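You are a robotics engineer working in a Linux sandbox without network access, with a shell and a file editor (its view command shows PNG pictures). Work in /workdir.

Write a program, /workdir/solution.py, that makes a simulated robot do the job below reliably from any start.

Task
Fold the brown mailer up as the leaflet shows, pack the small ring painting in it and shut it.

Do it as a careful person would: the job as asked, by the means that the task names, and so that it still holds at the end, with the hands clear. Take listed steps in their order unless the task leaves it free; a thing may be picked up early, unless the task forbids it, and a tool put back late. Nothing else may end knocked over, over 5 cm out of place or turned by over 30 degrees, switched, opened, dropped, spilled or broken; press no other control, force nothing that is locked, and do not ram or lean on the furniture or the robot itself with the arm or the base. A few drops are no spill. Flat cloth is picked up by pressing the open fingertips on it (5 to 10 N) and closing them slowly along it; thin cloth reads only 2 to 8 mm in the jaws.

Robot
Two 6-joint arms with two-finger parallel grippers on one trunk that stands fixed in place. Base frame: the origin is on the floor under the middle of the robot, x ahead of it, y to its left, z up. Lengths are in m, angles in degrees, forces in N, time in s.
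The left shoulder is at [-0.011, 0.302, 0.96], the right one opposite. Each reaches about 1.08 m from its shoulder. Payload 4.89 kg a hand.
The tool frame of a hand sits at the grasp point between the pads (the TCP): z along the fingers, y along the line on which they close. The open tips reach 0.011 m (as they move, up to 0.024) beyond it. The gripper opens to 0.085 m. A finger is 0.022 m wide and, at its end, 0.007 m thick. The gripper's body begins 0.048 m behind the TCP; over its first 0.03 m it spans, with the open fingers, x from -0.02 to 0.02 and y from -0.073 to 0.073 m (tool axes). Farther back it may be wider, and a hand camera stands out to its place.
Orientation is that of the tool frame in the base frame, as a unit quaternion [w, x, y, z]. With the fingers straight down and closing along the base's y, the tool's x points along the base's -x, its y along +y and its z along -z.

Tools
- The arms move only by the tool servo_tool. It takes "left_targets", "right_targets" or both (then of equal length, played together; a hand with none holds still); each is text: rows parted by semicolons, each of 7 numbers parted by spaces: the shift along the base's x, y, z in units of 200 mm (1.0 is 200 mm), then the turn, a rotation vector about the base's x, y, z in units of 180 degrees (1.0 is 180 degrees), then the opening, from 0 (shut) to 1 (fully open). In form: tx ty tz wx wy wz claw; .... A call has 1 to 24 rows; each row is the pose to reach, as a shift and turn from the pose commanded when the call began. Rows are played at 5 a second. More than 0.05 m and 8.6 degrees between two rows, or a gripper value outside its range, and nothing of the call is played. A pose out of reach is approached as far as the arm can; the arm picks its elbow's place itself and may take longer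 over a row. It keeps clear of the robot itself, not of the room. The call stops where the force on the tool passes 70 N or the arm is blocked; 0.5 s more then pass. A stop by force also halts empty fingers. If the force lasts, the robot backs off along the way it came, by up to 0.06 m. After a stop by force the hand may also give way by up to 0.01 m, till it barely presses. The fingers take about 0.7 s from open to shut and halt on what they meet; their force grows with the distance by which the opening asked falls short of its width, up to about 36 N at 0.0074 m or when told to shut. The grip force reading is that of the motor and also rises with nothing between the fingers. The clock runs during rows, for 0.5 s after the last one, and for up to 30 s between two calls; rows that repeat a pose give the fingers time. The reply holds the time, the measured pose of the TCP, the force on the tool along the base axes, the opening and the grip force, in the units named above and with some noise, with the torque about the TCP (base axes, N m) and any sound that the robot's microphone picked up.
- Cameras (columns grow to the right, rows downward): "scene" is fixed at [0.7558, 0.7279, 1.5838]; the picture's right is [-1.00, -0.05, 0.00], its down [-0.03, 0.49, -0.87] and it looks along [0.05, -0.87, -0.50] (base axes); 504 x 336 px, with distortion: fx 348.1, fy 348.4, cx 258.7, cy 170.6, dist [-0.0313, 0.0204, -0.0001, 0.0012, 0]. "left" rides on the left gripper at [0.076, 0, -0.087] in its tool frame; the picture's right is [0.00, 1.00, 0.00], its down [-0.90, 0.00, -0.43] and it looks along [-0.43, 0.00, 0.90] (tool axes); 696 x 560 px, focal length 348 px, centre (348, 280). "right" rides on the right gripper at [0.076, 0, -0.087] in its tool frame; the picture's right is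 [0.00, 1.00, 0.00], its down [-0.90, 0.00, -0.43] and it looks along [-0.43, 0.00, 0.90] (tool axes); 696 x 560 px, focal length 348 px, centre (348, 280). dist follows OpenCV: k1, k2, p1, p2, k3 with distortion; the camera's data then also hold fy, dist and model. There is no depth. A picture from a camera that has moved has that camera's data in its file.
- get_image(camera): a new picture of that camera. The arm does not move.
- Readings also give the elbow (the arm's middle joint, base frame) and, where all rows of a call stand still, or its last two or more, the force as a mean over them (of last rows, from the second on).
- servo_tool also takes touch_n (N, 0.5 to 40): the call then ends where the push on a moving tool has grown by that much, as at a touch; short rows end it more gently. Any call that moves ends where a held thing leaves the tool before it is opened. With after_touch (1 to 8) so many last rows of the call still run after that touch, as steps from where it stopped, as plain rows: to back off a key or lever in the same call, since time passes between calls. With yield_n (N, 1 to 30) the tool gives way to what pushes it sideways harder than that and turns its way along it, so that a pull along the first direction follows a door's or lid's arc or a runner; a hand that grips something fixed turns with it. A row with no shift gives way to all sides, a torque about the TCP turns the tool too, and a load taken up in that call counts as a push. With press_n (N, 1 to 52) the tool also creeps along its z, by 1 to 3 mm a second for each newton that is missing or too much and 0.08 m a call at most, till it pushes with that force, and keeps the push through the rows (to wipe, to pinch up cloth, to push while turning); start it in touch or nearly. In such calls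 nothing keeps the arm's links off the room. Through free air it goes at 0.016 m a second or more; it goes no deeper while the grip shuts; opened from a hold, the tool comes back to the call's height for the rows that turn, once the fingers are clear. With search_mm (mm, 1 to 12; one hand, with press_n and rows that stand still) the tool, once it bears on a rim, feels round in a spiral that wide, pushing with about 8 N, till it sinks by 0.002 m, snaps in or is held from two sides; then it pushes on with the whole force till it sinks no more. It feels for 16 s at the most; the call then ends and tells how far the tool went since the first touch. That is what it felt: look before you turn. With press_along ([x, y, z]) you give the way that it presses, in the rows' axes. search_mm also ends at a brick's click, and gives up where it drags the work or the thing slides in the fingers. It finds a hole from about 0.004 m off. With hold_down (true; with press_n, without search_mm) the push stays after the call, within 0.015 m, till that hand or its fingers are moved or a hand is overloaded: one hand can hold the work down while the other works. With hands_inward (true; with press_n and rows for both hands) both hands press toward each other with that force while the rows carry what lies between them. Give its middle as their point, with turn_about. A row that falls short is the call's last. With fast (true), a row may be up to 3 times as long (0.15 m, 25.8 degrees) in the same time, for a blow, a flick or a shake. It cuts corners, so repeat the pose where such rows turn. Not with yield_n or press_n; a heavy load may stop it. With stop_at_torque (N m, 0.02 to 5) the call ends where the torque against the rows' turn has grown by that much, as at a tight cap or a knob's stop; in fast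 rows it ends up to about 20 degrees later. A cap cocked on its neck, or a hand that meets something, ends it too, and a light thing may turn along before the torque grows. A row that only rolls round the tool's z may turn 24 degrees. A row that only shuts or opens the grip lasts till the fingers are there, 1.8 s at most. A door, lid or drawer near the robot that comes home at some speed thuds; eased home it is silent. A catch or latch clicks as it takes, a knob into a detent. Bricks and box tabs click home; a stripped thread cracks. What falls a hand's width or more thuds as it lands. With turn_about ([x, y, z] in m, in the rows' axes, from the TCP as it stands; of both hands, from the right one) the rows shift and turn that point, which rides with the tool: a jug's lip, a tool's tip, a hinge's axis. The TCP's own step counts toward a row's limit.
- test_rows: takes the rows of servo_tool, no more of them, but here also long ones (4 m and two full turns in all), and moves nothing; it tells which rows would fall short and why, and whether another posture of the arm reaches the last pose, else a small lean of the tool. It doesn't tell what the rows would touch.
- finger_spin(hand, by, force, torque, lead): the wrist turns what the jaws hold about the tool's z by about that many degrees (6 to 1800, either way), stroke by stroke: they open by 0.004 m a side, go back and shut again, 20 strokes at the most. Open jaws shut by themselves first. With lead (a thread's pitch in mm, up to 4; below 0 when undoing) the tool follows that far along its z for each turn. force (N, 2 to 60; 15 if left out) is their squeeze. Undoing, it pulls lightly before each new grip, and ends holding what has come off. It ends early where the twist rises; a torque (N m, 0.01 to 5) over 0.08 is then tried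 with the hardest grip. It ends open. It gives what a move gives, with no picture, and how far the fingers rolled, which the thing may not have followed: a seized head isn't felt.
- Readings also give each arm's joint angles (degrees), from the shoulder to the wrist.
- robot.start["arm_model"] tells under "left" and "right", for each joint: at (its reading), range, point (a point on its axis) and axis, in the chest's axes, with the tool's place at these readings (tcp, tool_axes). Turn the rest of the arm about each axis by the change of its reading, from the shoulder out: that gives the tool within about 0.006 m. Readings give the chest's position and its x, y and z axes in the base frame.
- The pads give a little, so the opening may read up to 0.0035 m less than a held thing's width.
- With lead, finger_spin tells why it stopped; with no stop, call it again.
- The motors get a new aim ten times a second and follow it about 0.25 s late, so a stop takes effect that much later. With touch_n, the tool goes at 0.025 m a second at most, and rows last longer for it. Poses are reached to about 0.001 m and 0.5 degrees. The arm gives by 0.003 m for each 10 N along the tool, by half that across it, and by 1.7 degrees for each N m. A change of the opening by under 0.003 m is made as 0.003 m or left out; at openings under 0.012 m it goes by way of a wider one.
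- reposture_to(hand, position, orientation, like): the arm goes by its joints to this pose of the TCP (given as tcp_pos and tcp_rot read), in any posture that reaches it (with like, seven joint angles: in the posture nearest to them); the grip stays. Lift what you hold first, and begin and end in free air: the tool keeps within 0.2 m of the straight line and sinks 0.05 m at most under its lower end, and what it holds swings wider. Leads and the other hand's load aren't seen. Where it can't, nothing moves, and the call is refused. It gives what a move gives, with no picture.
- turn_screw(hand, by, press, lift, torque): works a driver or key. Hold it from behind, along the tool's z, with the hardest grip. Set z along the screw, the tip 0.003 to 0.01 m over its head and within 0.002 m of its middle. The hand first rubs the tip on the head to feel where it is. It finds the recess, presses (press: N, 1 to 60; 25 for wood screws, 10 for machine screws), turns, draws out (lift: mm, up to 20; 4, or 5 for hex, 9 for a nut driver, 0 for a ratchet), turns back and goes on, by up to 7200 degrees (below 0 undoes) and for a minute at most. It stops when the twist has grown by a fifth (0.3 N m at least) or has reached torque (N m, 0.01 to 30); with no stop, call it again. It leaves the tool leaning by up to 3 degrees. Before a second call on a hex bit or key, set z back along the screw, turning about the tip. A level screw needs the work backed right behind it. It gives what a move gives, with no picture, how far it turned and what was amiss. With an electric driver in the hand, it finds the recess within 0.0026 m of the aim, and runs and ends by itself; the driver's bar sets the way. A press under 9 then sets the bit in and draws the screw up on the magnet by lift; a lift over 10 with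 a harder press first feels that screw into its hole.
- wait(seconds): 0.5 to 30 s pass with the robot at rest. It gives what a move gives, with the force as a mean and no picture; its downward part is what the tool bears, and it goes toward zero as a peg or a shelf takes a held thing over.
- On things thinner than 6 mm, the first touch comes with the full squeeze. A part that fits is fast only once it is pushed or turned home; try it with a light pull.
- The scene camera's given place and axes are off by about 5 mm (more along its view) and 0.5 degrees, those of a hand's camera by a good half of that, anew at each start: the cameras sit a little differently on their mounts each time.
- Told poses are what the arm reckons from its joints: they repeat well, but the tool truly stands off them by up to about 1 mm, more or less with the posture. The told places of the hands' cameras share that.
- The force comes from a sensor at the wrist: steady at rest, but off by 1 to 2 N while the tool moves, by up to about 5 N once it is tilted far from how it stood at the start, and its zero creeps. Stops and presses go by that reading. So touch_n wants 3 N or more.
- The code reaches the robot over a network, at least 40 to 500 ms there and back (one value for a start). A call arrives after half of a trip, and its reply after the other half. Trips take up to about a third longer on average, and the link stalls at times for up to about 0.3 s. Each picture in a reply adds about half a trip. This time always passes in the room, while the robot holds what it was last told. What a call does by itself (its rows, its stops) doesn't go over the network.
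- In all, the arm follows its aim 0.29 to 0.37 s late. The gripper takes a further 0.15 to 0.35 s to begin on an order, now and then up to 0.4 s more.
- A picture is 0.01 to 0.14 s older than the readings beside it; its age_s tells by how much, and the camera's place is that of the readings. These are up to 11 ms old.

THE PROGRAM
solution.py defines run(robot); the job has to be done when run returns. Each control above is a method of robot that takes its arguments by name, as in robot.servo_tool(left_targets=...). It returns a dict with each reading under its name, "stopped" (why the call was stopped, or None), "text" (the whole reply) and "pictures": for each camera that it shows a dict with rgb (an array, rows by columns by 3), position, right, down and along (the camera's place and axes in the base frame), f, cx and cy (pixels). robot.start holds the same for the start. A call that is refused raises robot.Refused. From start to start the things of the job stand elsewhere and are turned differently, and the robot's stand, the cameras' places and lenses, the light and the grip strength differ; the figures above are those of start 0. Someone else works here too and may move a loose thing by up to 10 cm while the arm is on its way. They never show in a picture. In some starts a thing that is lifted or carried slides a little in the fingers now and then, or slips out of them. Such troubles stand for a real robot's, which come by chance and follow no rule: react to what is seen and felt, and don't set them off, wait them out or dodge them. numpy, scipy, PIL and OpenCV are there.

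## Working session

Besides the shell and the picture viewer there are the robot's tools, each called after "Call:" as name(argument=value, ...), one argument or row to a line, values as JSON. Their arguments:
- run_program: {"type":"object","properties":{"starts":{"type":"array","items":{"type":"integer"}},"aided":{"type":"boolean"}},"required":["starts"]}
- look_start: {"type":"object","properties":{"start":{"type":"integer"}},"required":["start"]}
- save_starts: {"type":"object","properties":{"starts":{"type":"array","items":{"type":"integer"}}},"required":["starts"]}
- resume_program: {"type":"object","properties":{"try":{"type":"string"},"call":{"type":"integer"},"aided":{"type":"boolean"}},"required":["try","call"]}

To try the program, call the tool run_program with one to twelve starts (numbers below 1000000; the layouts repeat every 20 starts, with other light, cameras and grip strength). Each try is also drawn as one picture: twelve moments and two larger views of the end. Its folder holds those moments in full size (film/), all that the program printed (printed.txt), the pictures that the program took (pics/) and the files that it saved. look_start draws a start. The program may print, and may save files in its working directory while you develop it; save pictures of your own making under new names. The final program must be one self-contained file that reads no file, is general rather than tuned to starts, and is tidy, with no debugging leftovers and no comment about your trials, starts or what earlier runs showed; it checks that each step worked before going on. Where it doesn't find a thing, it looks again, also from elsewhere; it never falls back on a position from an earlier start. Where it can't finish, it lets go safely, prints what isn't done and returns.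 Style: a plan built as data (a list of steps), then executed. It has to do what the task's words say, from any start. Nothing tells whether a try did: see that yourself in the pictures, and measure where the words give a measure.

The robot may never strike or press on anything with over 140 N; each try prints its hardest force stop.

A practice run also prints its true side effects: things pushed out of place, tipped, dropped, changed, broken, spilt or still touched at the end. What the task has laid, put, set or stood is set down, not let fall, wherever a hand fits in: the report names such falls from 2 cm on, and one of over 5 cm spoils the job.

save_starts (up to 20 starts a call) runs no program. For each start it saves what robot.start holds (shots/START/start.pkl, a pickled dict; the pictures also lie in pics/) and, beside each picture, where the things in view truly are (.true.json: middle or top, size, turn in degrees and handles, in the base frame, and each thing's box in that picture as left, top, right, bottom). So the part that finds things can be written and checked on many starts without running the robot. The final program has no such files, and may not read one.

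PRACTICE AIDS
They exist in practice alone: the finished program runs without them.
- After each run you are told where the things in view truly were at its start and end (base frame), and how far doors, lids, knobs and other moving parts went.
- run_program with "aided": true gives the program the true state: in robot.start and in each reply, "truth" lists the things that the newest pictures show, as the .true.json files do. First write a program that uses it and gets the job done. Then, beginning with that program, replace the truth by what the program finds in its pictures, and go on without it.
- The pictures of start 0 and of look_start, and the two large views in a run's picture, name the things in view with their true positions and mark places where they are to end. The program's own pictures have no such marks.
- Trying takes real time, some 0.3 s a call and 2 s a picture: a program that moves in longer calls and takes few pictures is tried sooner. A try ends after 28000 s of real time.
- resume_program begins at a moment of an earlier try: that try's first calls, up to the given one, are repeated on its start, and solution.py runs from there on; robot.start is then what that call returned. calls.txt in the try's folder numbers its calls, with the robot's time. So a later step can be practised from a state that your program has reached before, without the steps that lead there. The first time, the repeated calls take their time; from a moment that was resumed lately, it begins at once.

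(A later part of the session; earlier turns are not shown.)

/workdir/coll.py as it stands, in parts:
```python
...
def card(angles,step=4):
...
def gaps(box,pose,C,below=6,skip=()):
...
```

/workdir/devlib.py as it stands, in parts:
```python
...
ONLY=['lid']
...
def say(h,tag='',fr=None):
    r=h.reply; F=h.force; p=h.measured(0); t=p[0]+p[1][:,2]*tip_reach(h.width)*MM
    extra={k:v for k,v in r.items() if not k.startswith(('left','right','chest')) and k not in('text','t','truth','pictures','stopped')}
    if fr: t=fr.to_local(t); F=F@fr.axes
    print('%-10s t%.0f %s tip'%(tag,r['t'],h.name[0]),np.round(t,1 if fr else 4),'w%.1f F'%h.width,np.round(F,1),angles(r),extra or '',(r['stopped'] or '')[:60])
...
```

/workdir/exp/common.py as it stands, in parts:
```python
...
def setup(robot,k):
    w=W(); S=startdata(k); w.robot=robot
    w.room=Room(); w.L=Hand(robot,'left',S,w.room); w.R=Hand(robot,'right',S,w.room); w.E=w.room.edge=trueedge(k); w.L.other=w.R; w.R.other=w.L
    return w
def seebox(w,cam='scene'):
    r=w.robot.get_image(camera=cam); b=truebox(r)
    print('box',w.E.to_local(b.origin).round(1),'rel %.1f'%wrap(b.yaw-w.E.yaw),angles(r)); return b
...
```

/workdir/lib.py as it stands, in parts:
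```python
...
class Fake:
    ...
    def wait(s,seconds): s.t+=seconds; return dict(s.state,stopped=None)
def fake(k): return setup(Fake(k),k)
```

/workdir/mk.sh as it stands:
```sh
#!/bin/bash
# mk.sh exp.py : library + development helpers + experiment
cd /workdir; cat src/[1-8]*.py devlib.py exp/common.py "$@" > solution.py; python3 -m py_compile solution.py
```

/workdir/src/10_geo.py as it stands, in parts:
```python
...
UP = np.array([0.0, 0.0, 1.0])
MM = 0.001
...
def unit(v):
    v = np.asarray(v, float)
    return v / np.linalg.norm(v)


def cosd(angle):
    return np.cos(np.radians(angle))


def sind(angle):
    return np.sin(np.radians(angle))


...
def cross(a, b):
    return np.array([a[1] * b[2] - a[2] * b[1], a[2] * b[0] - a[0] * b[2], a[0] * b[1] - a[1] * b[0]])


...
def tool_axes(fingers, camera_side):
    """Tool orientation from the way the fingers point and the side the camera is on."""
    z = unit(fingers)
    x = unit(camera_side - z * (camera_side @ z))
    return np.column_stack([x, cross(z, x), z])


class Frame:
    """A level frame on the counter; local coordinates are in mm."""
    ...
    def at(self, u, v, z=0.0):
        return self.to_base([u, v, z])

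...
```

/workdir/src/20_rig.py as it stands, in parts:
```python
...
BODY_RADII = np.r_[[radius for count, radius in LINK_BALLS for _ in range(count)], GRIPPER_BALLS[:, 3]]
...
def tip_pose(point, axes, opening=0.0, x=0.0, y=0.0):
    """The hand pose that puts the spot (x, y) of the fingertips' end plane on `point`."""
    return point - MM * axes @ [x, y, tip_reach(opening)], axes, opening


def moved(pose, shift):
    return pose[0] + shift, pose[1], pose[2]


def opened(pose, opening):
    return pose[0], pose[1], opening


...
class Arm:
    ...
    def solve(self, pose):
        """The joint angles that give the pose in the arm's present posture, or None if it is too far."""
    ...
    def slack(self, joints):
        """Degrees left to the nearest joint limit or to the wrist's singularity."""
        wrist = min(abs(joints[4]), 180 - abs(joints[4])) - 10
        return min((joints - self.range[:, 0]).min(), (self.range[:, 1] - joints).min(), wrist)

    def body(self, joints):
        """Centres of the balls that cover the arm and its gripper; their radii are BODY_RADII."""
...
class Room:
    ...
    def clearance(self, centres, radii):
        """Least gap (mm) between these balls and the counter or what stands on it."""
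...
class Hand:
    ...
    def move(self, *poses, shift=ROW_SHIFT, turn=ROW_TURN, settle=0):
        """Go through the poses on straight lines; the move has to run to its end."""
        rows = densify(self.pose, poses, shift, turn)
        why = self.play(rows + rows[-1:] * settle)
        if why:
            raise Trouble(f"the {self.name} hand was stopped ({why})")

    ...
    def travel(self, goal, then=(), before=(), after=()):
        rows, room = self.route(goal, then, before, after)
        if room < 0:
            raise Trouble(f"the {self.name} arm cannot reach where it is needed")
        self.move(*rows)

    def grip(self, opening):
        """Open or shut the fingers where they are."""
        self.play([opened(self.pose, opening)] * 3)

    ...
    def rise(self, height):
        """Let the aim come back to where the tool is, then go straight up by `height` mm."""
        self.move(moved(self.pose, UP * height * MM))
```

```bash
cd /workdir && ls exp runs && for f in e15 e20 e21 e22 e31 e32 e33 e34 e35; do echo "== $f"; cat exp/$f.py; done; cat coll.py; tail -5 runs/052_start2/calls.txt; tail -20 runs/052_start2/printed.txt
```

```text
exp:
common.py
dry.py
e10.py
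e11.py
e12.py
e13.py
e14.py
e15.py
e16.py
e17.py
e18.py
e19.py
e20.py
e21.py
e22.py
e23.py
e24.py
e25.py
e26.py
e27.py
e28.py
e29.py
e30.py
e31.py
e32.py
e33.py
e34.py
e35.py
far.py
plan1.py
plan2.py
t1.py
t2.py
t3.py
t4.py
t5.py
t6.py
t7.py

runs:
002_start0
003_start9
004_start9
005_start9
006_start9
007_start9
008_start2
009_start2
010_start2
011_start2
012_start2
013_start2
014_start2
015_start2
016_start2
017_start2
018_start2
019_start2
020_start2
021_start2
022_start2
023_start2
024_start2
025_start2
026_start2
027_start2
028_start2
029_start2
030_start2
031_start2
032_start2
033_start2
034_start2
035_start2
036_start2
037_start2
038_start2
039_start2
040_start2
041_start2
042_start2
043_start2
044_start2
045_start2
046_start2
047_start2
048_start2
049_start2
050_start2
051_start2
052_start2
== e15
def run(robot):
    w=setup(robot,2); E=w.E; L=w.L; side=1
    L.pose=opened(L.pose,0)
    goal=Frame(E.at(0,91),E.yaw-90); seebox(w)
    L.move(ear_pose(goal,side,-1,0,lift=0.7))
    fold_wall(w,goal,side,-1)
    box=seebox(w)
    P=[ear_pose(box,side,1,a) for a in range(0,135,7)]
    L.travel(ear_pose(box,side,1,0,40,back=70),before=[moved(L.pose,-0.08*E.v)],then=P,after=[ear_pose(box,side,1,0,40)]); say(L,'at ear',box)
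    L.grip(0); say(L,'pinched',box)
    fold_wall(w,box,side,1)
    box=seebox(w)
    L.move(opened(moved(L.pose,-0.08*E.v),0))
    hold_base(w,box,side)
    fold_ear(w,box,side,1)
    fold_ear(w,box,side,-1)
    box=seebox(w,'left')
    wall_push(w,box,side,-1); wall_push(w,box,side,1)
    roll_side(w,box,side)
== e20
def far_ear_pose(box,side,end,phi,pitch=42,r=42,z=15,off=0,wall=82):
    H=np.array([90,61.5+18/np.tan(np.radians(wall))]); d=np.array([cosd(phi),-sind(phi)]); n=np.array([sind(phi),cosd(phi)])
    if end>0:
        c=H+r*d+n*(1.5+off+11*abs(n[1])+7*sind(pitch)*n[0])
        ax=tool_axes(-side*box.u*cosd(pitch)-UP*sind(pitch),box.v)
    else:
        c=H+r*d+n*(1.5+off+7*abs(n[1])+11*n[0]); z=26
        ax=tool_axes(-side*box.u*sind(5)-UP*cosd(5),side*box.u)
    return tip_pose(box.at(side*c[0],end*c[1],z),ax,0)
def keep_pose(box,side,u,z,opening,lean=10):
    ax=tool_axes(-side*box.u*sind(lean)-UP*cosd(lean),side*box.u)
    return tip_pose(box.at(side*u,0,z),ax,opening)
def left_hold_pose(box,side,z,u=62,lean=30):
    return tip_pose(box.at(side*u,0,z),tool_axes(-side*box.u*sind(lean)-UP*cosd(lean),-box.v),0)
def resync(h): h.pose=h.measured(h.pose[2])
def run(robot):
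    w=setup(robot,2); E=w.E; L=w.L; R=w.R; side=1
    box=seebox(w)
    L.move(opened(moved(L.pose,-0.08*E.v),0))
    L.travel(left_hold_pose(box,1,110),after=[left_hold_pose(box,1,9)])
    L.touch(left_hold_pose(box,1,0),5); L.press_down(15); say(L,'hold',box)
    R.pose=opened(R.pose,0)
    for end in (1,-1):
        P=[far_ear_pose(box,-1,end,0,off=14)]+[far_ear_pose(box,-1,end,a) for a in np.linspace(0,140,13)]
        if end>0: print(box.to_local(R.pose[0])); R.travel(moved(P[0],UP*0.06+box.v*0.1),after=P[:1],then=P)
        else: R.travel(moved(P[0],UP*0.07),after=P[:1])
        R.move(*P[1:]); say(R,'ear',box); robot.wait(seconds=2)
        R.move(moved(P[-1],-box.u*0.06)); say(R,'ear out',box)
        if end>0: R.move(moved(R.pose,UP*0.05-box.u*0.01))
    R.rise(60); R.move(keep_pose(box,-1,96,80,44)); seebox(w,'right')
    R.move(keep_pose(box,-1,96,56,44)); R.touch(keep_pose(box,-1,96,40,44),4); say(R,'on ears',box); seebox(w,'right')
    z=box.to_local(R.pose[0]+R.pose[1][:,2]*tip_reach(44)*MM)[2]; print(z)
    for u,dz,o in ((88,2,42),(80,4,42),(72,6,44),(66,7,46)):
        R.move(keep_pose(box,-1,u,z-dz,o)); say(R,'drag',box)
    R.press_down(20); say(R,'pressed',box); seebox(w,'right')
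    L.rise(15); resync(L); L.rise(70); seebox(w,'left'); seebox(w)
== e21
def far_ear_pose(box,side,end,phi,pitch=42,r=42,z=15,off=0,wall=82):
    H=np.array([90,61.5+18/np.tan(np.radians(wall))]); d=np.array([cosd(phi),-sind(phi)]); n=np.array([sind(phi),cosd(phi)])
    if end>0:
        c=H+r*d+n*(1.5+off+11*abs(n[1])+7*sind(pitch)*n[0])
        ax=tool_axes(-side*box.u*cosd(pitch)-UP*sind(pitch),box.v)
    else:
        c=H+r*d+n*(1.5+off+7*abs(n[1])+11*n[0]); z=26
        ax=tool_axes(-side*box.u*sind(5)-UP*cosd(5),side*box.u)
    return tip_pose(box.at(side*c[0],end*c[1],z),ax,0)
def keep_pose(box,side,u,z,opening,lean=10):
    ax=tool_axes(-side*box.u*sind(lean)-UP*cosd(lean),side*box.u)
    return tip_pose(box.at(side*u,0,z),ax,opening)
def left_hold_pose(box,side,z,u=62,lean=30):
    return tip_pose(box.at(side*u,0,z),tool_axes(-side*box.u*sind(lean)-UP*cosd(lean),-box.v),0)
def resync(h): h.pose=h.measured(h.pose[2])
def run(robot):
    w=setup(robot,2); E=w.E; L=w.L; R=w.R; side=1
    box=seebox(w,'right'); L.pose=opened(L.pose,0)
    K=lambda u,z,o: keep_pose(box,-1,u,z,o,lean=5)
    R.move(K(92,80,80),K(92,64,80),settle=2); R.touch(K(92,45,80),4); say(R,'on ears',box); seebox(w,'right')
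    z=box.to_local(R.pose[0]+R.pose[1][:,2]*tip_reach(80)*MM)[2]; print(z)
    for u,dz,o in ((87,3,76),(82,5,74),(77,7,74),(72,9,74)):
        R.move(K(u,z-dz,o)); say(R,'drag',box)
    seebox(w,'right')
    R.press_down(18); robot.wait(seconds=3); R.reply=robot.wait(seconds=0.5); say(R,'pressed',box); seebox(w,'right')
    L.rise(15); resync(L); L.rise(70); seebox(w,'left'); R.reply=L.reply; say(R,'alone',box)
== e22
def run(robot):
    w=setup(robot,2); E=w.E; L=w.L; R=w.R; side=1
    box=seebox(w,'left'); L.pose=opened(L.pose,0)
    L.move(moved(L.pose,box.u*0.13))
    fold_ear(w,box,side,1); fold_ear(w,box,side,-1)
    box=seebox(w,'left')
    roll_side(w,box,side)
== e31
def run(robot):
    w=setup(robot,2); E=w.E; L=w.L; R=w.R
    box=seebox(w,'left'); L.pose=opened(L.pose,0); R.pose=opened(R.pose,74)
    R.move(opened(moved(R.pose,UP*8*MM),80)); resync(R); R.rise(60); say(R,'up',box)
    L.rise(60); L.move(moved(L.pose,-E.v*0.25))
    box=seebox(w,'right')
    turns=[Frame(box.origin+t*(E.at(0,91)-box.origin),box.yaw+t*(-360+wrap(E.yaw+90-box.yaw)%360)) for t in np.linspace(0,1,25)]
    P=[wall_pinch_pose(b,23,0) for b in turns]
    R.travel(wall_pinch_pose(box,110,30),after=[wall_pinch_pose(box,22,30)],then=P); R.grip(0); say(R,'pinched',box)
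    R.move(*P); box=turns[-1]; say(R,'turned',box); R.grip(30); R.rise(90); seebox(w,'right')
== e32
def run(robot):
    ONLY.append("left"); w=setup(robot,2); E=w.E; L=w.L; R=w.R; side=-1
    box=seebox(w,'right'); L.pose=opened(L.pose,0); R.pose=opened(R.pose,30)
    ax=tool_axes(-UP*cosd(20)-box.u*sind(20),box.u); P=lambda z: tip_pose(box.at(38,0,z),ax,0)
    R.rise(130); R.travel(P(260),after=[P(12)]); R.touch(P(-3),5); R.press_down(20); say(R,'hold',box)
    roll_only(w,box,side); close_side(w,box,side)
    R.rise(15); resync(R); R.rise(100); seebox(w,'left')
== e33
def run(robot):
    w=setup(robot,2); E=w.E; L=w.L; R=w.R
    L.pose=opened(L.pose,0); R.pose=opened(R.pose,0)
    box=Frame(E.at(1.2,91.9),E.yaw+89.5)
    box=slide_box(w,box,Frame(E.at(60,210),E.yaw),1)
    C=np.array([0.99,-0.064,0.967]); a=heading(172)
    R.rise(150)
    for back,tau,yaw in ((200,45,0),(150,55,25),(150,55,-35),(80,45,0)):
        p=painting_pose(C,turning(UP,yaw)@a,tau,50,back)
        try: R.travel(p); r=robot.get_image(camera='right')
        except Trouble as e: print(e)
== e34
def run(robot):
    w=setup(robot,2); E=w.E; L=w.L; R=w.R
    L.pose=opened(L.pose,0); R.pose=opened(R.pose,50)
    box=Frame(E.at(60,208.9),E.yaw+0.4)
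    C=np.array([0.99,-0.064,0.967]); a=heading(172); tau=45
    R.move(grip_on(C,a,UP,tau,50),settle=2); f0=R.force; R.grip(0); say(R,'grip'); R.holding=True
    R.move(grip_on(C+UP*0.03,a,UP,tau,0),shift=0.01,settle=3); print(R.force-f0)
    C1,up=leaning(box,-41,72)
    G=lambda dz,tau=tau,o=0: grip_on(C1+UP*dz*MM,box.u,up,tau,o)
    R.travel(grip_on(box.at(0,-35,120),box.u,UP,tau,0),before=[grip_on(C+UP*0.065,a,UP,tau,0)],after=[G(30),G(5)]); say(R,'above',box)
    R.touch(G(-4),3); say(R,'down',box); R.holding=False; R.grip(34); r=robot.get_image(camera='right'); pnt(r,box)
    R.move(*[G(0,t,34) for t in np.linspace(tau,0,7)]); R.grip(0); say(R,'regrip',box); R.holding=True
    def H(v,th,lift):
        c,u=leaning(box,v,th,lift); return grip_on(c,box.u,u,0,0)
    R.move(H(-38,72,4),H(0,60,4),H(44,45,4),shift=0.02); R.touch(H(44,45,-4),3); say(R,'tilted',box); R.holding=False; r=robot.get_image(camera='right'); pnt(r,box)
    for v,th,g,o,over in ((44,45,48,21,17),(46,40,57,29,14),(48,34,67,37,11),(50,28,76,45,9),(52,22,83,52,7),(53,17,87,57,5),(58,12,90,62,2)):
        R.move(lowering(box,v,th,g,o,over,-1),settle=1); say(R,'lower',box); r=robot.get_image(camera='right'); pnt(r,box)
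    R.move(moved(R.pose,-box.v*6*MM)); R.rise(120); r=robot.get_image(camera='right'); pnt(r,box); seebox(w,'right')
== e35
def run(robot):
    w=setup(robot,2); E=w.E; L=w.L; R=w.R; ONLY[:]=['lid','flap']
    L.pose=opened(L.pose,0); R.pose=opened(R.pose,30)
    box=seebox(w,'right'); box=slide_box(w,box,Frame(E.at(70,95),E.yaw+60),1)
    R.pose=opened(R.pose,0); R.move(moved(R.pose,E.u*0.15+E.v*0.12))
    fold_wing(w,box,1,L,R,25,45,-1)
    seebox(w,'left')
    L.move(opened(moved(L.pose,-E.v*0.2),0))
    fold_wing(w,box,-1,R,L,10,15,-1)
    seebox(w,'right')
from lib import *
def gboxes(w):
    t=tip_reach(w); h=w/2; k=61+12*w/85; B=[]
    for s in (1,-1):
        for nm,x,y0,y1,z0,z1 in [('tip',11,h,h+7,t-19,t),('holder',11,h,h+12.5,t-38,t-19),('kn1',15,h,h+20,t-42,t-34),('kn2',19.5,h*0.8,h+30,t-56,t-42),('kn3',19.5,h*0.5,(h+30+k)/2,-52,t-56),('kn4',19.5,0,k,-78,-52),('kn5',19.5,0,50,-95,-78)]:
            B.append((nm,np.array([-x,min(s*y0,s*y1),min(z0,z1)]),np.array([x,max(s*y0,s*y1),max(z0,z1)])))
    B+=[('palm',np.array([-30,-30,-100]),np.array([30,30,-48])),('body',np.array([-35,-35,-220]),np.array([35,35,-95])),('cam',np.array([35,-22,-115]),np.array([94,22,-81])),('box2',np.array([-57,-20,-135]),np.array([-35,20,-95]))]
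    return B
def card(angles,step=4):
    out={}
    for n,(R,t) in fold(angles).items():
        poly=np.array(PANELS[n][3],np.float32); lo,hi=poly.min(0),poly.max(0)
        g=[(u,v) for u in np.arange(lo[0],hi[0],step) for v in np.arange(lo[1],hi[1],step) if cv2.pointPolygonTest(poly,(float(u),float(v)),False)>=0]
        for a,b in zip(poly,np.roll(poly,-1,0)):
            g+=[tuple(a+(b-a)*s) for s in np.linspace(0,1,int(np.linalg.norm(b-a)/2)+2)]
        g=np.array(g); out[n]=np.c_[g,np.full(len(g),1.5)]@R.T+t
    return out
def gaps(box,pose,C,below=6,skip=()):
    res=[]
    for n,P in C.items():
        if n in skip: continue
        q=(box.to_base(P)-pose[0])@pose[1]/MM; best=(1e9,'')
        for nm,lo,hi in gboxes(pose[2]):
            d=np.maximum(lo-q,q-hi); dist=np.linalg.norm(np.maximum(d,0),axis=1)+np.minimum(d.max(1),0)-1.5
            best=min(best,(dist.min(),nm))
        if best[0]<below: res.append('%s/%s %.0f'%(n if isinstance(n,str) else n[0]+'%+d'%n[1],best[1],best[0]))
    return res
222 436.6 s wait
223 438.1 s servo_tool
224 440.2 s servo_tool
225 441.5 s servo_tool
226 441.7 s get_image
box [ 59.9 210.8   0. ] rel 0.3  ([0.727, -0.345, 0.912], -135.0, 0)
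pinched    t381 r tip [ -0.5 -62.4  22. ] w3.0 F [ 0.9  0.8 -0.2]  ([0.727, -0.344, 0.913], -135.0, 0)  
box [70.7 94.7  0. ] rel 59.8  ([0.638, -0.269, 0.912], -76.0, 0)
lid held   t398 l tip [-15.2  61.6 163.1] w3.0 F [-0.2 -0.6  0.6]  ([0.638, -0.269, 0.913], -76.0, 0)  
wing       t406 r tip [ 62.6  33.6 120.1] w0.0 F [ 6.  -3.4  1.1] R lid wing 146 ([0.636, -0.267, 0.913], -76.0, 0)  
wing out   t412 r tip [122.4  40.4 119.9] w0.0 F [ 2.9 -2.1  1.6] R lid wing 84 ([0.638, -0.269, 0.913], -76.0, 0)  
box [70.8 94.3  0. ] rel 59.6 R lid wing 84 ([0.638, -0.269, 0.912], -76.0, 0)
lid held   t425 r tip [ 14.3  61.  163.1] w3.0 F [ 1.3 -0.8 -0.3] R lid wing 84 ([0.638, -0.269, 0.913], -76.0, 0)  
wing       t433 l tip [-61.9  34.6 120.3] w0.0 F [-3.3 -4.3  0.3] L lid wing 144, R lid wing 84 ([0.637, -0.273, 0.913], -75.0, 0)  
wing out   t438 l tip [-120.2   39.6  119.9] w0.0 F [ 0.2 -2.8  0.4] L lid wing 83, R lid wing 84 ([0.638, -0.27, 0.913], -76.0, 0)  
box [71.5 95.3  0. ] rel 59.7 L lid wing 83, R lid wing 84 ([0.638, -0.27, 0.912], -76.0, 0)
```

View /workdir/start0/pics/000_scene.png

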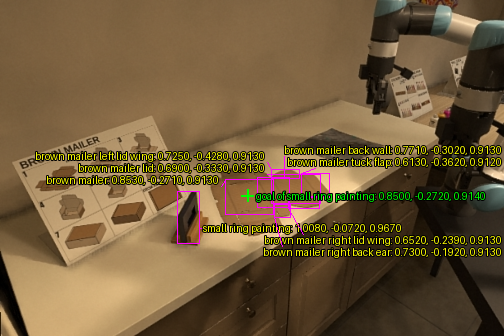

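```bash
cd /workdir && ls -t v | head -60; ls runs/052_start2 runs/052_start2/pics runs/052_start2/film; ls v | grep -i leaf
```

```text
a.png
m1.png
o007.png
o004.png
o002.png
leaf.png
ortho.png
scenes1.png
scenes0.png
runs/052_start2:
calls.txt
film
film.png
pics
printed.txt
solution.py

runs/052_start2/film:
00_371s.png
01_371s.png
02_396s.png
03_396s.png
04_396s.png
05_418s.png
06_418s.png
07_440s.png
08_440s.png
09_440s.png
10_442s.png
11_442s.png

runs/052_start2/pics:
258_right.json
258_right.png
259_right.json
259_right.png
266_right.json
266_right.png
277_left.json
277_left.png
289_right.json
289_right.png
leaf.png
```

View /workdir/v/leaf.png

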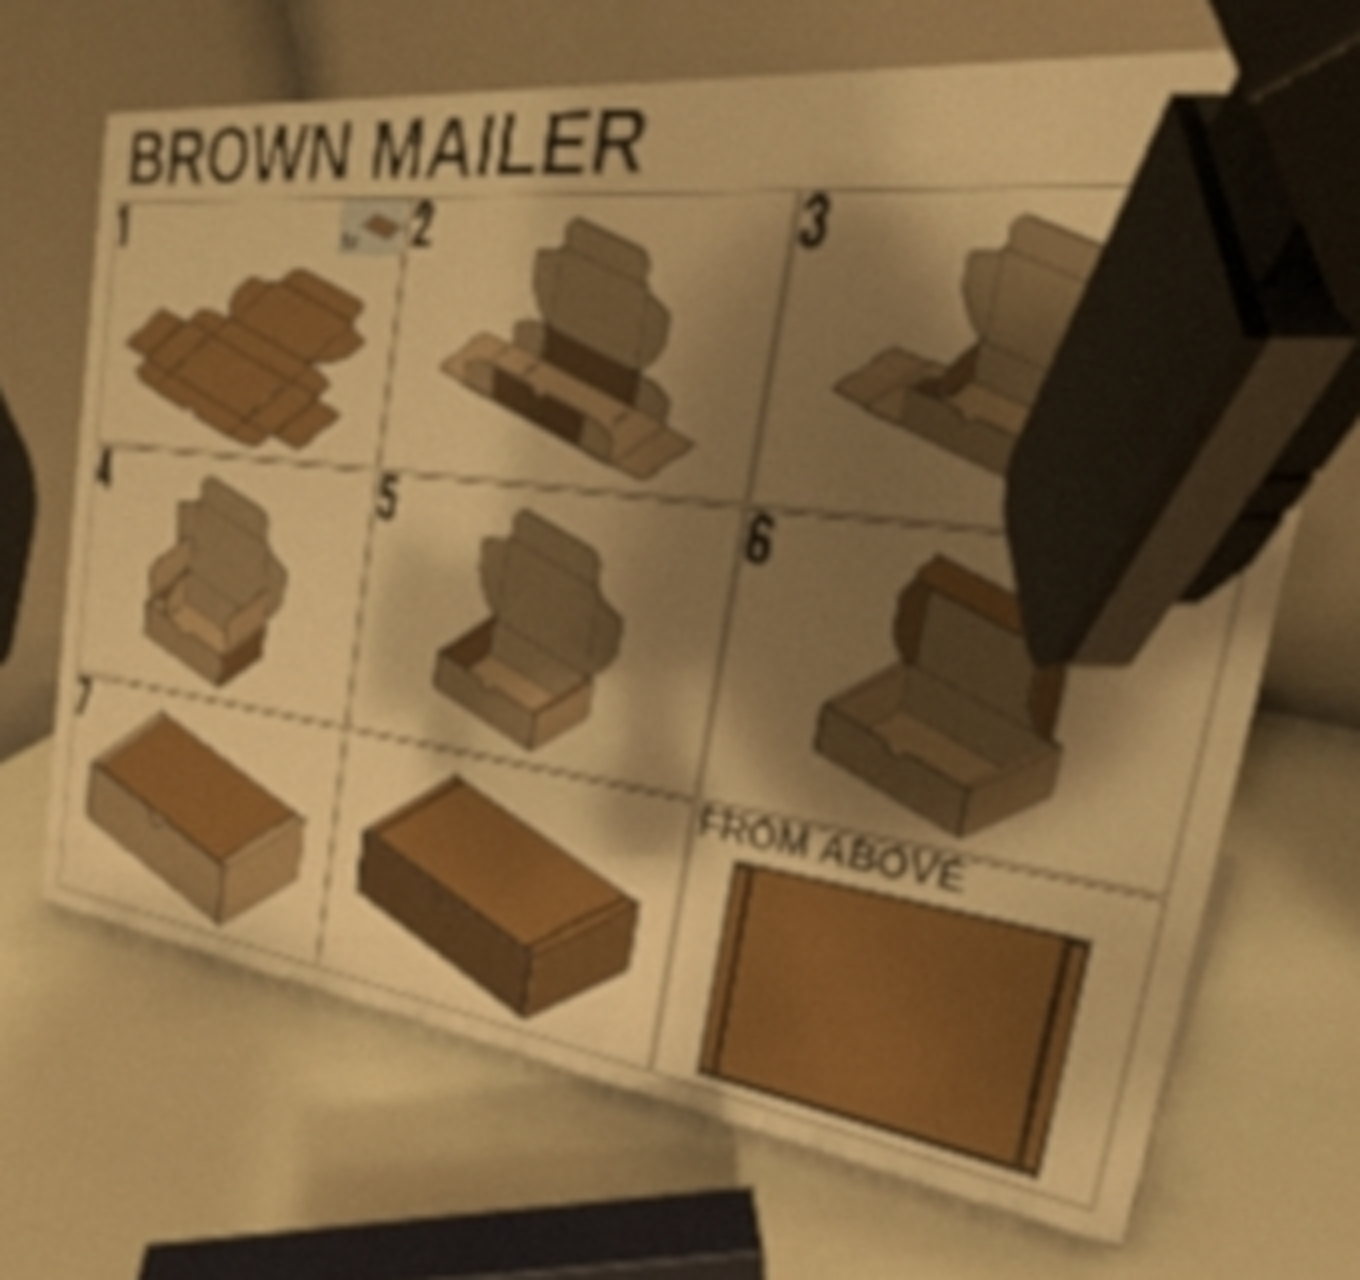

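View /workdir/runs/052_start2/film.png

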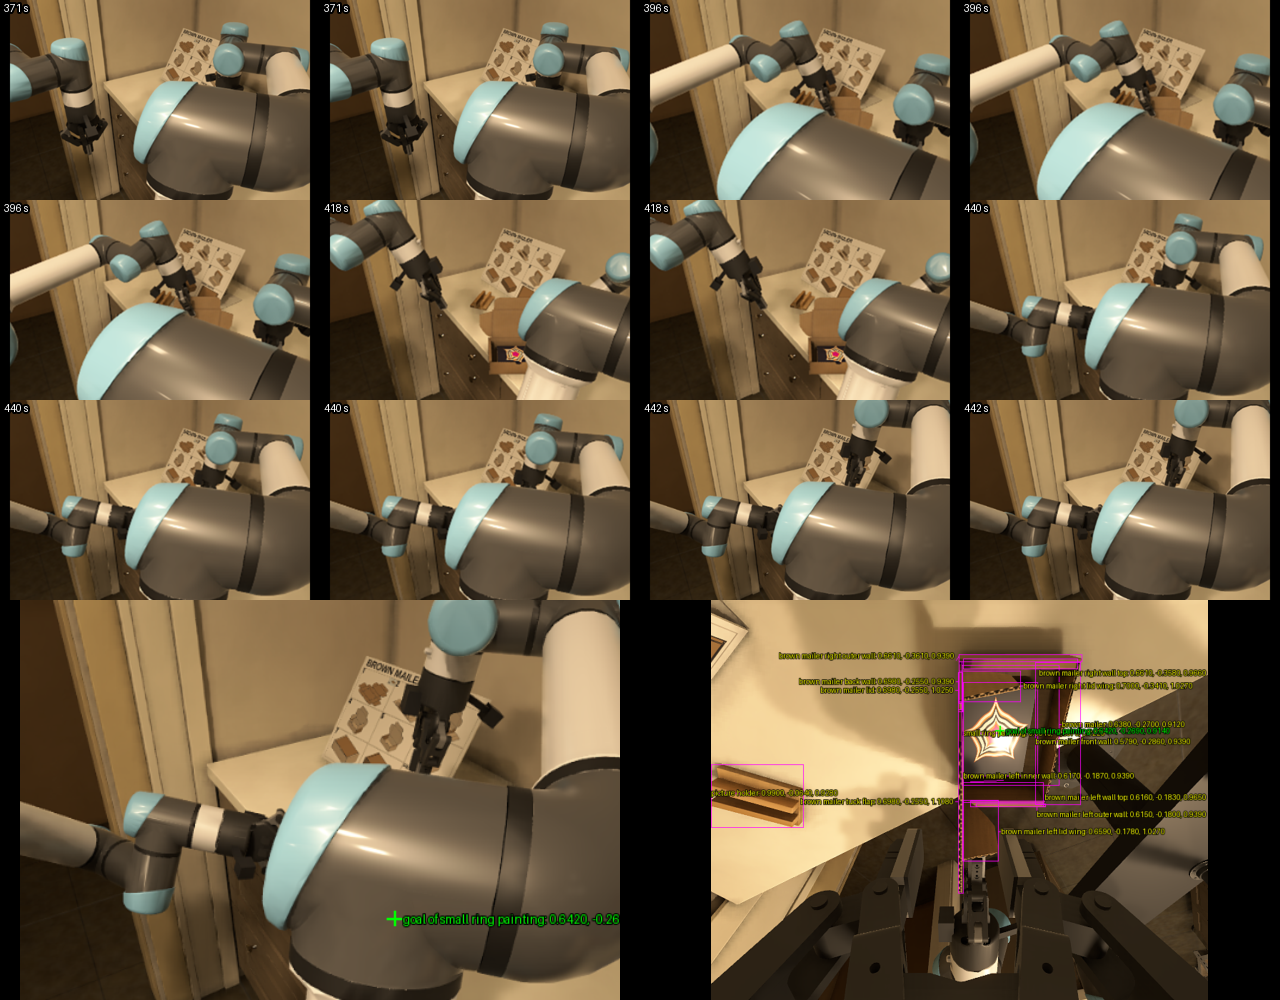

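```bash
cd /workdir && cat lib.py exp/dry.py py && cat >> exp/common.py <<'EOF'
def lid_dir(box,a): return -box.v*sind(a)+UP*cosd(a)
def crease(box,lam,u=0): return box.at(u,61.5,54.5)+119.5*MM*lid_dir(box,lam)
def flap_pose(box,lam,phi,opening=0,s=10,cam=1,u=0):
    d=lid_dir(box,lam+phi)
    return tip_pose(crease(box,lam,u)+d*s*MM,tool_axes(-d,cam*box.u),0)[:2]+(opening,)
def roof_pose(box,lam,phi,d=45,s=32,cam=1,off=0,u=0):
    K=crease(box,lam,u)
    a=K+MM*(-d*lid_dir(box,lam)+1.5*lid_dir(box,lam-90)); b=K+MM*(s*lid_dir(box,lam+phi)+1.5*lid_dir(box,lam+phi-90))
    f=unit(cross(box.u,b-a)); f=f if f@(a-K)>0 else -f
    return tip_pose((a+b)/2-f*off*MM,tool_axes(f,cam*box.u),np.linalg.norm(a-b)/MM)
EOF
cat > exp/t8.py <<'EOF'
from coll import *
w=fake(2); E=w.E; R=w.R; L=w.L
box=Frame(E.at(71.5,95.3),E.yaw+59.7)
done={'front':90,'back':90}
for s in (1,-1): done.update({('front ear',s):90,('back ear',s):90,('outer',s):90,('top',s):90,('inner',s):90,('wing',s):86})
for cam in (1,-1):
  for lam,phi in ((0,0),(-5,30),(-15,60),(-15,90),(-15,108),(-15,115),(0,108),(0,90),(30,60),(60,30),(65,30),(60,45),(50,60)):
    p=flap_pose(box,lam,phi,0,cam=cam); j=R.arm.solve(p)
    print(cam,lam,phi,None if j is None else (j.round(0),round(R.arm.slack(j)),round(R.room.clearance(R.arm.body(j)[4:],BODY_RADII[4:]))),gaps(box,p,card({**done,'lid':lam,'flap':phi}),skip=('flap',)))
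  for lam,phi in ((28,60),(45,85),(58,108),(67,108),(73,104)):
    p=roof_pose(box,lam,phi,cam=cam); j=R.arm.solve(p)
    print('roof',cam,lam,phi,round(p[2]),'pitch %.0f'%np.degrees(np.arcsin(-p[1][2,2])),None if j is None else (j.round(0),round(R.arm.slack(j))),gaps(box,p,card({**done,'lid':lam,'flap':phi})))
EOF
./py exp/t8.py
```

```text
import glob
for _f in sorted(glob.glob('/workdir/src/[1-8]*.py'))+['/workdir/devlib.py','/workdir/exp/common.py']: exec(compile(open(_f).read(),_f,'exec'))
class Fake:
    "kinematics only"
    class Refused(Exception): pass
    def __init__(s,k):
        s.start=startdata(k); s.t=0; s.state=dict(s.start); s.calls=0
        s.arms={n:Arm(s.start['arm_model'][n],np.array(s.start['chest position'])) for n in ('left','right')}
        s.j={n:np.array(s.start[n+'_joint angles'])[s.arms[n].used] for n in s.arms}
    def servo_tool(s,**kw):
        r={k:v for k,v in s.state.items() if k.startswith(('left_','right_','chest'))}; r['stopped']=None; s.calls+=1
        for n,a in s.arms.items():
            if n+'_targets' not in kw: continue
            p0,R0,_,_=a.forward(s.j[n]); rows=[[float(x) for x in t.split()] for t in kw[n+'_targets'].split(';')]
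            assert len(rows)<=24
            if 'touch_n' in kw: rows[-1]=[x*0.5 for x in rows[-1][:6]]+rows[-1][6:]; r['stopped']='touch'
            for x in rows:
                j=a.solve((p0+0.2*np.array(x[:3]),from_rotvec(np.pi*np.array(x[3:6]))@R0))
                if j is None: r[n+' hand out of reach']='fake'; break
                s.j[n]=j
            s.t+=0.2*len(rows)+0.9
            p,R,_,_=a.forward(s.j[n]); q=Rotation.from_matrix(R).as_quat()
            r[n+'_tcp_pos']=p; r[n+'_tcp_rot']=q[[3,0,1,2]]; r[n+'_gripper_width']=max(rows[-1][6]*0.085,0.003); r[n+'_joint angles']=np.insert(s.j[n],2,0)
        r['t']=s.t; s.state=r; return r
    def wait(s,seconds): s.t+=seconds; return dict(s.state,stopped=None)
def fake(k): return setup(Fake(k),k)
from lib import *
import sys
exec(open(sys.argv[1]).read())
f=Fake(2); w0=setup(f,2); E=w0.E
box0=Frame(E.at(2,98),E.yaw-90.4)
w0.L.travel(ear_pose(box0,1,1,82,25,back=60)); f.start=dict(f.state)
seebox=lambda *a: box0
run(f)
#!/bin/bash
cd /workdir; PYTHONPATH=/workdir:$PYTHONPATH exec python3 "$@"
1 0 0 (array([   3.,   21.,   68.,   89.,   90., -101.]), 66, 246) []
1 -5 30 (array([   1.,    8.,   94.,  127.,   84., -102.]), 70, 218) []
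1 -15 60 (array([  -1.,    7.,  109.,  160.,   79., -101.]), 55, 183) []
1 -15 90 (array([ -4.,  18., 124., 216.,  73., -95.]), 40, 95) []
1 -15 108 (array([ -4.,  32., 122., 247.,  72., -89.]), 26, 6) []
1 -15 115 (array([ -4.,  38., 119., 258.,  72., -87.]), 15, -26) ['lid/tip 5']
1 0 108 (array([ -5.,  42., 120., 271.,  72., -84.]), 2, -50) []
1 0 90 (array([ -6.,  27., 128., 245.,  70., -90.]), 28, 24) []
1 30 60 (array([-10.,  25., 138., 253.,  66., -90.]), 20, 8) []
1 60 30 (array([-14.,  33., 145., 268.,  62., -90.]), 5, -34) []
1 65 30 (array([-14.,  40., 143., 279.,  62., -87.]), -6, -48) []
1 60 45 (array([-13.,  47., 137., -69.,  64., -82.]), -3, -48) []
1 50 60 (array([-11.,  48., 132., -68.,  66., -81.]), -2, -50) []
roof 1 28 60 68 pitch 53 (array([  4.,  40.,  45.,  48.,  96., -98.]), 43) ['lid/tip 1', 'flap/tip 0']
roof 1 45 85 59 pitch 79 (array([   2.,   18.,   82.,   89.,   92., -102.]), 73) ['lid/tip 1', 'flap/tip -0']
roof 1 58 108 49 pitch 80 (array([  -0.,    6.,  104.,  120.,   88., -104.]), 60) ['lid/tip 1', 'flap/tip 0']
roof 1 67 108 49 pitch 71 (array([  -1.,    3.,  114.,  135.,   85., -105.]), 50) ['lid/tip 1', 'flap/tip 0']
roof 1 73 104 51 pitch 67 (array([  -2.,    2.,  119.,  144.,   84., -105.]), 45) ['front/tip -1', 'lid/tip 1', 'flap/tip 0']
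-1 0 0 (array([ 3., 21., 68., 89., 90., 79.]), 66, 246) []
-1 -5 30 (array([  0.,   8.,  94., 127.,  84.,  78.]), 70, 218) []
-1 -15 60 (array([ -1.,   7., 109., 160.,  79.,  79.]), 55, 183) []
-1 -15 90 (array([ -4.,  18., 124., 216.,  73.,  85.]), 40, 95) []
-1 -15 108 (array([ -4.,  32., 122., 247.,  72.,  91.]), 26, 6) []
-1 -15 115 (array([ -4.,  38., 119., 258.,  72.,  93.]), 15, -26) ['lid/tip 5']
-1 0 108 (array([ -5.,  42., 120., 271.,  72.,  96.]), 2, -50) []
-1 0 90 (array([ -6.,  27., 128., 245.,  70.,  90.]), 28, 24) []
-1 30 60 (array([-10.,  25., 138., 253.,  66.,  90.]), 20, 8) []
-1 60 30 (array([-14.,  33., 145., 268.,  62.,  90.]), 5, -34) []
-1 65 30 (array([-14.,  40., 143., 279.,  62.,  93.]), -6, -48) []
-1 60 45 (array([-13.,  47., 137., -69.,  64.,  98.]), -3, -48) []
-1 50 60 (array([-11.,  47., 132., -68.,  66.,  99.]), -2, -50) []
roof -1 28 60 68 pitch 53 (array([ 4., 40., 45., 48., 96., 82.]), 43) ['lid/tip 1', 'flap/tip 0']
roof -1 45 85 59 pitch 79 (array([ 2., 18., 82., 89., 92., 78.]), 78) ['lid/tip 1', 'flap/tip -0']
roof -1 58 108 49 pitch 80 (array([ -0.,   6., 104., 120.,  88.,  76.]), 60) ['lid/tip 1', 'flap/tip 0']
roof -1 67 108 49 pitch 71 (array([ -1.,   3., 114., 135.,  85.,  75.]), 50) ['lid/tip 1', 'flap/tip 0']
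roof -1 73 104 51 pitch 67 (array([ -2.,   2., 119., 144.,  84.,  75.]), 45) ['front/tip -1', 'lid/tip 1', 'flap/tip 0']
```

```bash
cd /workdir && cat > exp/e36.py <<'EOF'
def run(robot):
    w=setup(robot,2); E=w.E; L=w.L; R=w.R; ONLY[:]=['lid','flap']
    L.pose=opened(L.pose,0); R.pose=opened(R.pose,40)
    box=seebox(w,'right')
    L.move(moved(L.pose,-box.u*0.12)); L.rise(60)
    Fp=lambda *a,**k: flap_pose(box,*a,**k)
    R.travel(Fp(0,0,36,s=70),after=[Fp(0,0,36)]); R.grip(0); say(R,'flap held',box)
    R.move(*[Fp(-12*t,95*t) for t in np.linspace(0,1,12)[1:]]); say(R,'flap',box); robot.wait(seconds=2); seebox(w,'left')
    for lam in (10,25,35,45,55):
        R.move(Fp(lam,83-lam),shift=0.015); say(R,'lid',box)
    robot.wait(seconds=2); seebox(w,'left')
    R.move(Fp(40,42),Fp(28,48),shift=0.015); say(R,'back',box); R.grip(30); say(R,'open',box)
    R.move(Fp(28,48,30,s=70)); seebox(w,'left'); seebox(w,'right')
EOF
./mk.sh exp/e36.py
```

```text
(no output)
```

Call:
resume_program(
  try="052_start2",
  call=226,
  aided=true,
)

```text
start 2: the program ran to its end; ended at 472 s after 20 calls; force stops 0; side effects: none; picture: runs/053_start2/film.png
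truly, at the start (base frame, m): brown mailer middle [0.745, -0.301, 0.913], turned -132.0 degrees; small ring painting middle [0.99, -0.064, 0.967], turned -8.0 degrees; brown mailer inside top [0.748, -0.304, 0.914], turned -132.0 degrees; brown mailer right front ear middle [0.602, -0.329, 0.913], turned to -0.0 degrees (shut 90.0, open 0.0); brown mailer right inner wall middle [0.625, -0.434, 0.913], turned to 0.0 degrees (shut 90.0, open 0.0); brown mailer right wall top middle [0.645, -0.412, 0.913], turned to -0.0 degrees (shut 90.0, open 0.0); brown mailer right outer wall middle [0.665, -0.39, 0.913], turned to -0.0 degrees (shut 90.0, open 0.0)
truly, at the end (base frame, m): brown mailer middle [0.687, -0.259, 0.912], turned -76.0 degrees; small ring painting middle [0.672, -0.262, 0.922], turned 104.0 degrees; brown mailer inside top [0.691, -0.258, 0.914], turned -76.0 degrees; brown mailer tuck flap middle [0.669, -0.263, 1.082], turned to 28.3 degrees (shut 90.0, open 0.0); brown mailer front wall middle [0.627, -0.274, 0.939], turned to 90.0 degrees (shut 90.0, open 0.0); brown mailer lid middle [0.717, -0.251, 1.018], turned to 28.1 degrees (shut 90.0, open 0.0); brown mailer left lid wing middle [0.679, -0.173, 1.01], turned to 82.7 degrees (shut 90.0, open 0.0); brown mailer right lid wing middle [0.72, -0.337, 1.01], turned to 83.9 degrees (shut 90.0, open 0.0); brown mailer right front ear middle [0.675, -0.354, 0.938], turned to 89.5 degrees (shut 90.0, open 0.0); brown mailer left wall top middle [0.665, -0.171, 0.965], turned to 94.1 degrees (shut 90.0, open 0.0); brown mailer right wall top middle [0.709, -0.346, 0.966], turned to 88.9 degrees (shut 90.0, open 0.0); brown mailer right inner wall middle [0.708, -0.342, 0.94], turned to 90.3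 degrees (shut 90.0, open 0.0); brown mailer left inner wall middle [0.666, -0.175, 0.939], turned to 85.1 degrees (shut 90.0, open 0.0); brown mailer left outer wall middle [0.664, -0.168, 0.939], turned to 89.5 degrees (shut 90.0, open 0.0); brown mailer right outer wall middle [0.71, -0.349, 0.939], turned to 89.5 degrees (shut 90.0, open 0.0); brown mailer back wall middle [0.746, -0.244, 0.939], turned to 91.3 degrees (shut 90.0, open 0.0)
truly, parts that move: brown mailer right front ear turns from 90 (shut) to 0 (open) degrees: -0 at the start, -0 to 89.5 on the way, 89.5 at the end; brown mailer right inner wall turns from 90 (shut) to 0 (open) degrees: 0 at the start, 0 to 90.3 on the way, 90.3 at the end; brown mailer right wall top turns from 90 (shut) to 0 (open) degrees: -0 at the start, -0 to 88.9 on the way, 88.9 at the end; brown mailer right outer wall turns from 90 (shut) to 0 (open) degrees: -0 at the start, -0 to 89.5 on the way, 89.5 at the end; brown mailer tuck flap turns from 90 (shut) to 0 (open) degrees: 0 at the start, 0 to 70.6 on the way, 28.3 at the end; brown mailer lid turns from 90 (shut) to 0 (open) degrees: -1.4 at the start, -1.4 to 52.7 on the way, 28.1 at the end; brown mailer left lid wing turns from 90 (shut) to 0 (open) degrees: 0 at the start, 0 to 144.7 on the way, 82.7 at the end; brown mailer right lid wing turns from 90 (shut) to 0 (open) degrees: 0.3 at the start, 0.2 to 146.8 on the way, 83.9 at the end
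box [71.5 95.3  0. ] rel 59.7 L lid wing 83, R lid wing 84 ([0.638, -0.27, 0.912], -76.0, 0)
flap held  t450 r tip [ -0.2  61.5 184.4] w3.0 F [ 0.9 -0.5  0.3] L lid wing 83, R lid wing 84 ([0.638, -0.27, 0.913], -76.0, 0)  
flap       t453 r tip [ -0.4  76.3 173.1] w3.0 F [ 0.7 -2.4  3.9] L lid wing 83, lid 11, R lid wing 84, tuck flap 70 ([0.688, -0.258, 0.913], -76.0, 0)  
box [ 26.9 121.2   0. ] rel 59.7 L lid wing 83, lid 10, R lid wing 84, tuck flap 71 ([0.688, -0.258, 0.912], -76.0, 0)
lid        t458 r tip [ -0.7  31.2 173.9] w3.0 F [-0.  -0.8  4.3] L lid wing 83, lid 22, R lid wing 84, tuck flap 52 ([0.687, -0.258, 0.92], -76.0, 7)  
lid        t459 r tip [ -0.4   1.6 165.2] w3.0 F [-0.3 -0.7  4.2] L lid wing 83, lid 31, R lid wing 84, tuck flap 38 ([0.686, -0.259, 0.925], -76.0, 12)  
lid        t461 r tip [ -0.5 -16.2 154.8] w3.0 F [-0.3 -0.3  4.7] L lid wing 84, lid 38, R lid wing 85, tuck flap 29 ([0.685, -0.259, 0.928], -76.0, 15)  
lid        t462 r tip [ -0.5 -32.2 141.8] w3.0 F [-0.1 -0.8  5. ] L lid wing 86, lid 45, R lid wing 87, tuck flap 19 ([0.684, -0.259, 0.932], -76.0, 19)  
lid        t463 r tip [ -0.7 -45.8 125.9] w3.0 F [-0.3 -1.1  4.4] L lid wing 88, lid 52, R lid wing 88, tuck flap 8 ([0.683, -0.259, 0.935], -76.0, 22)  
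box [ 31.7 118.7   0. ] rel 59.6 L lid wing 88, lid 53, R lid wing 88, tuck flap 8 ([0.683, -0.259, 0.935], -76.0, 22)
back       t468 r tip [ -0.2  -3.8 162.8] w3.0 F [-0.8 -1.6  2.1] L lid wing 83, lid 34, R lid wing 84, tuck flap 28 ([0.685, -0.259, 0.926], -76.0, 13)  
open       t470 r tip [ -0.3  -4.5 163. ] w30.0 F [-0.7 -1.9  2.1] L lid wing 83, lid 28, R lid wing 84, tuck flap 28 ([0.687, -0.259, 0.912], -76.0, 0)  
box [ 28.6 121.2   0. ] rel 59.6 L lid wing 83, lid 28, R lid wing 84, tuck flap 28 ([0.687, -0.259, 0.912], -76.0, 0)
box [ 28.6 121.2   0. ] rel 59.6 L lid wing 83, lid 28, R lid wing 84, tuck flap 28 ([0.687, -0.259, 0.912], -76.0, 0)
```

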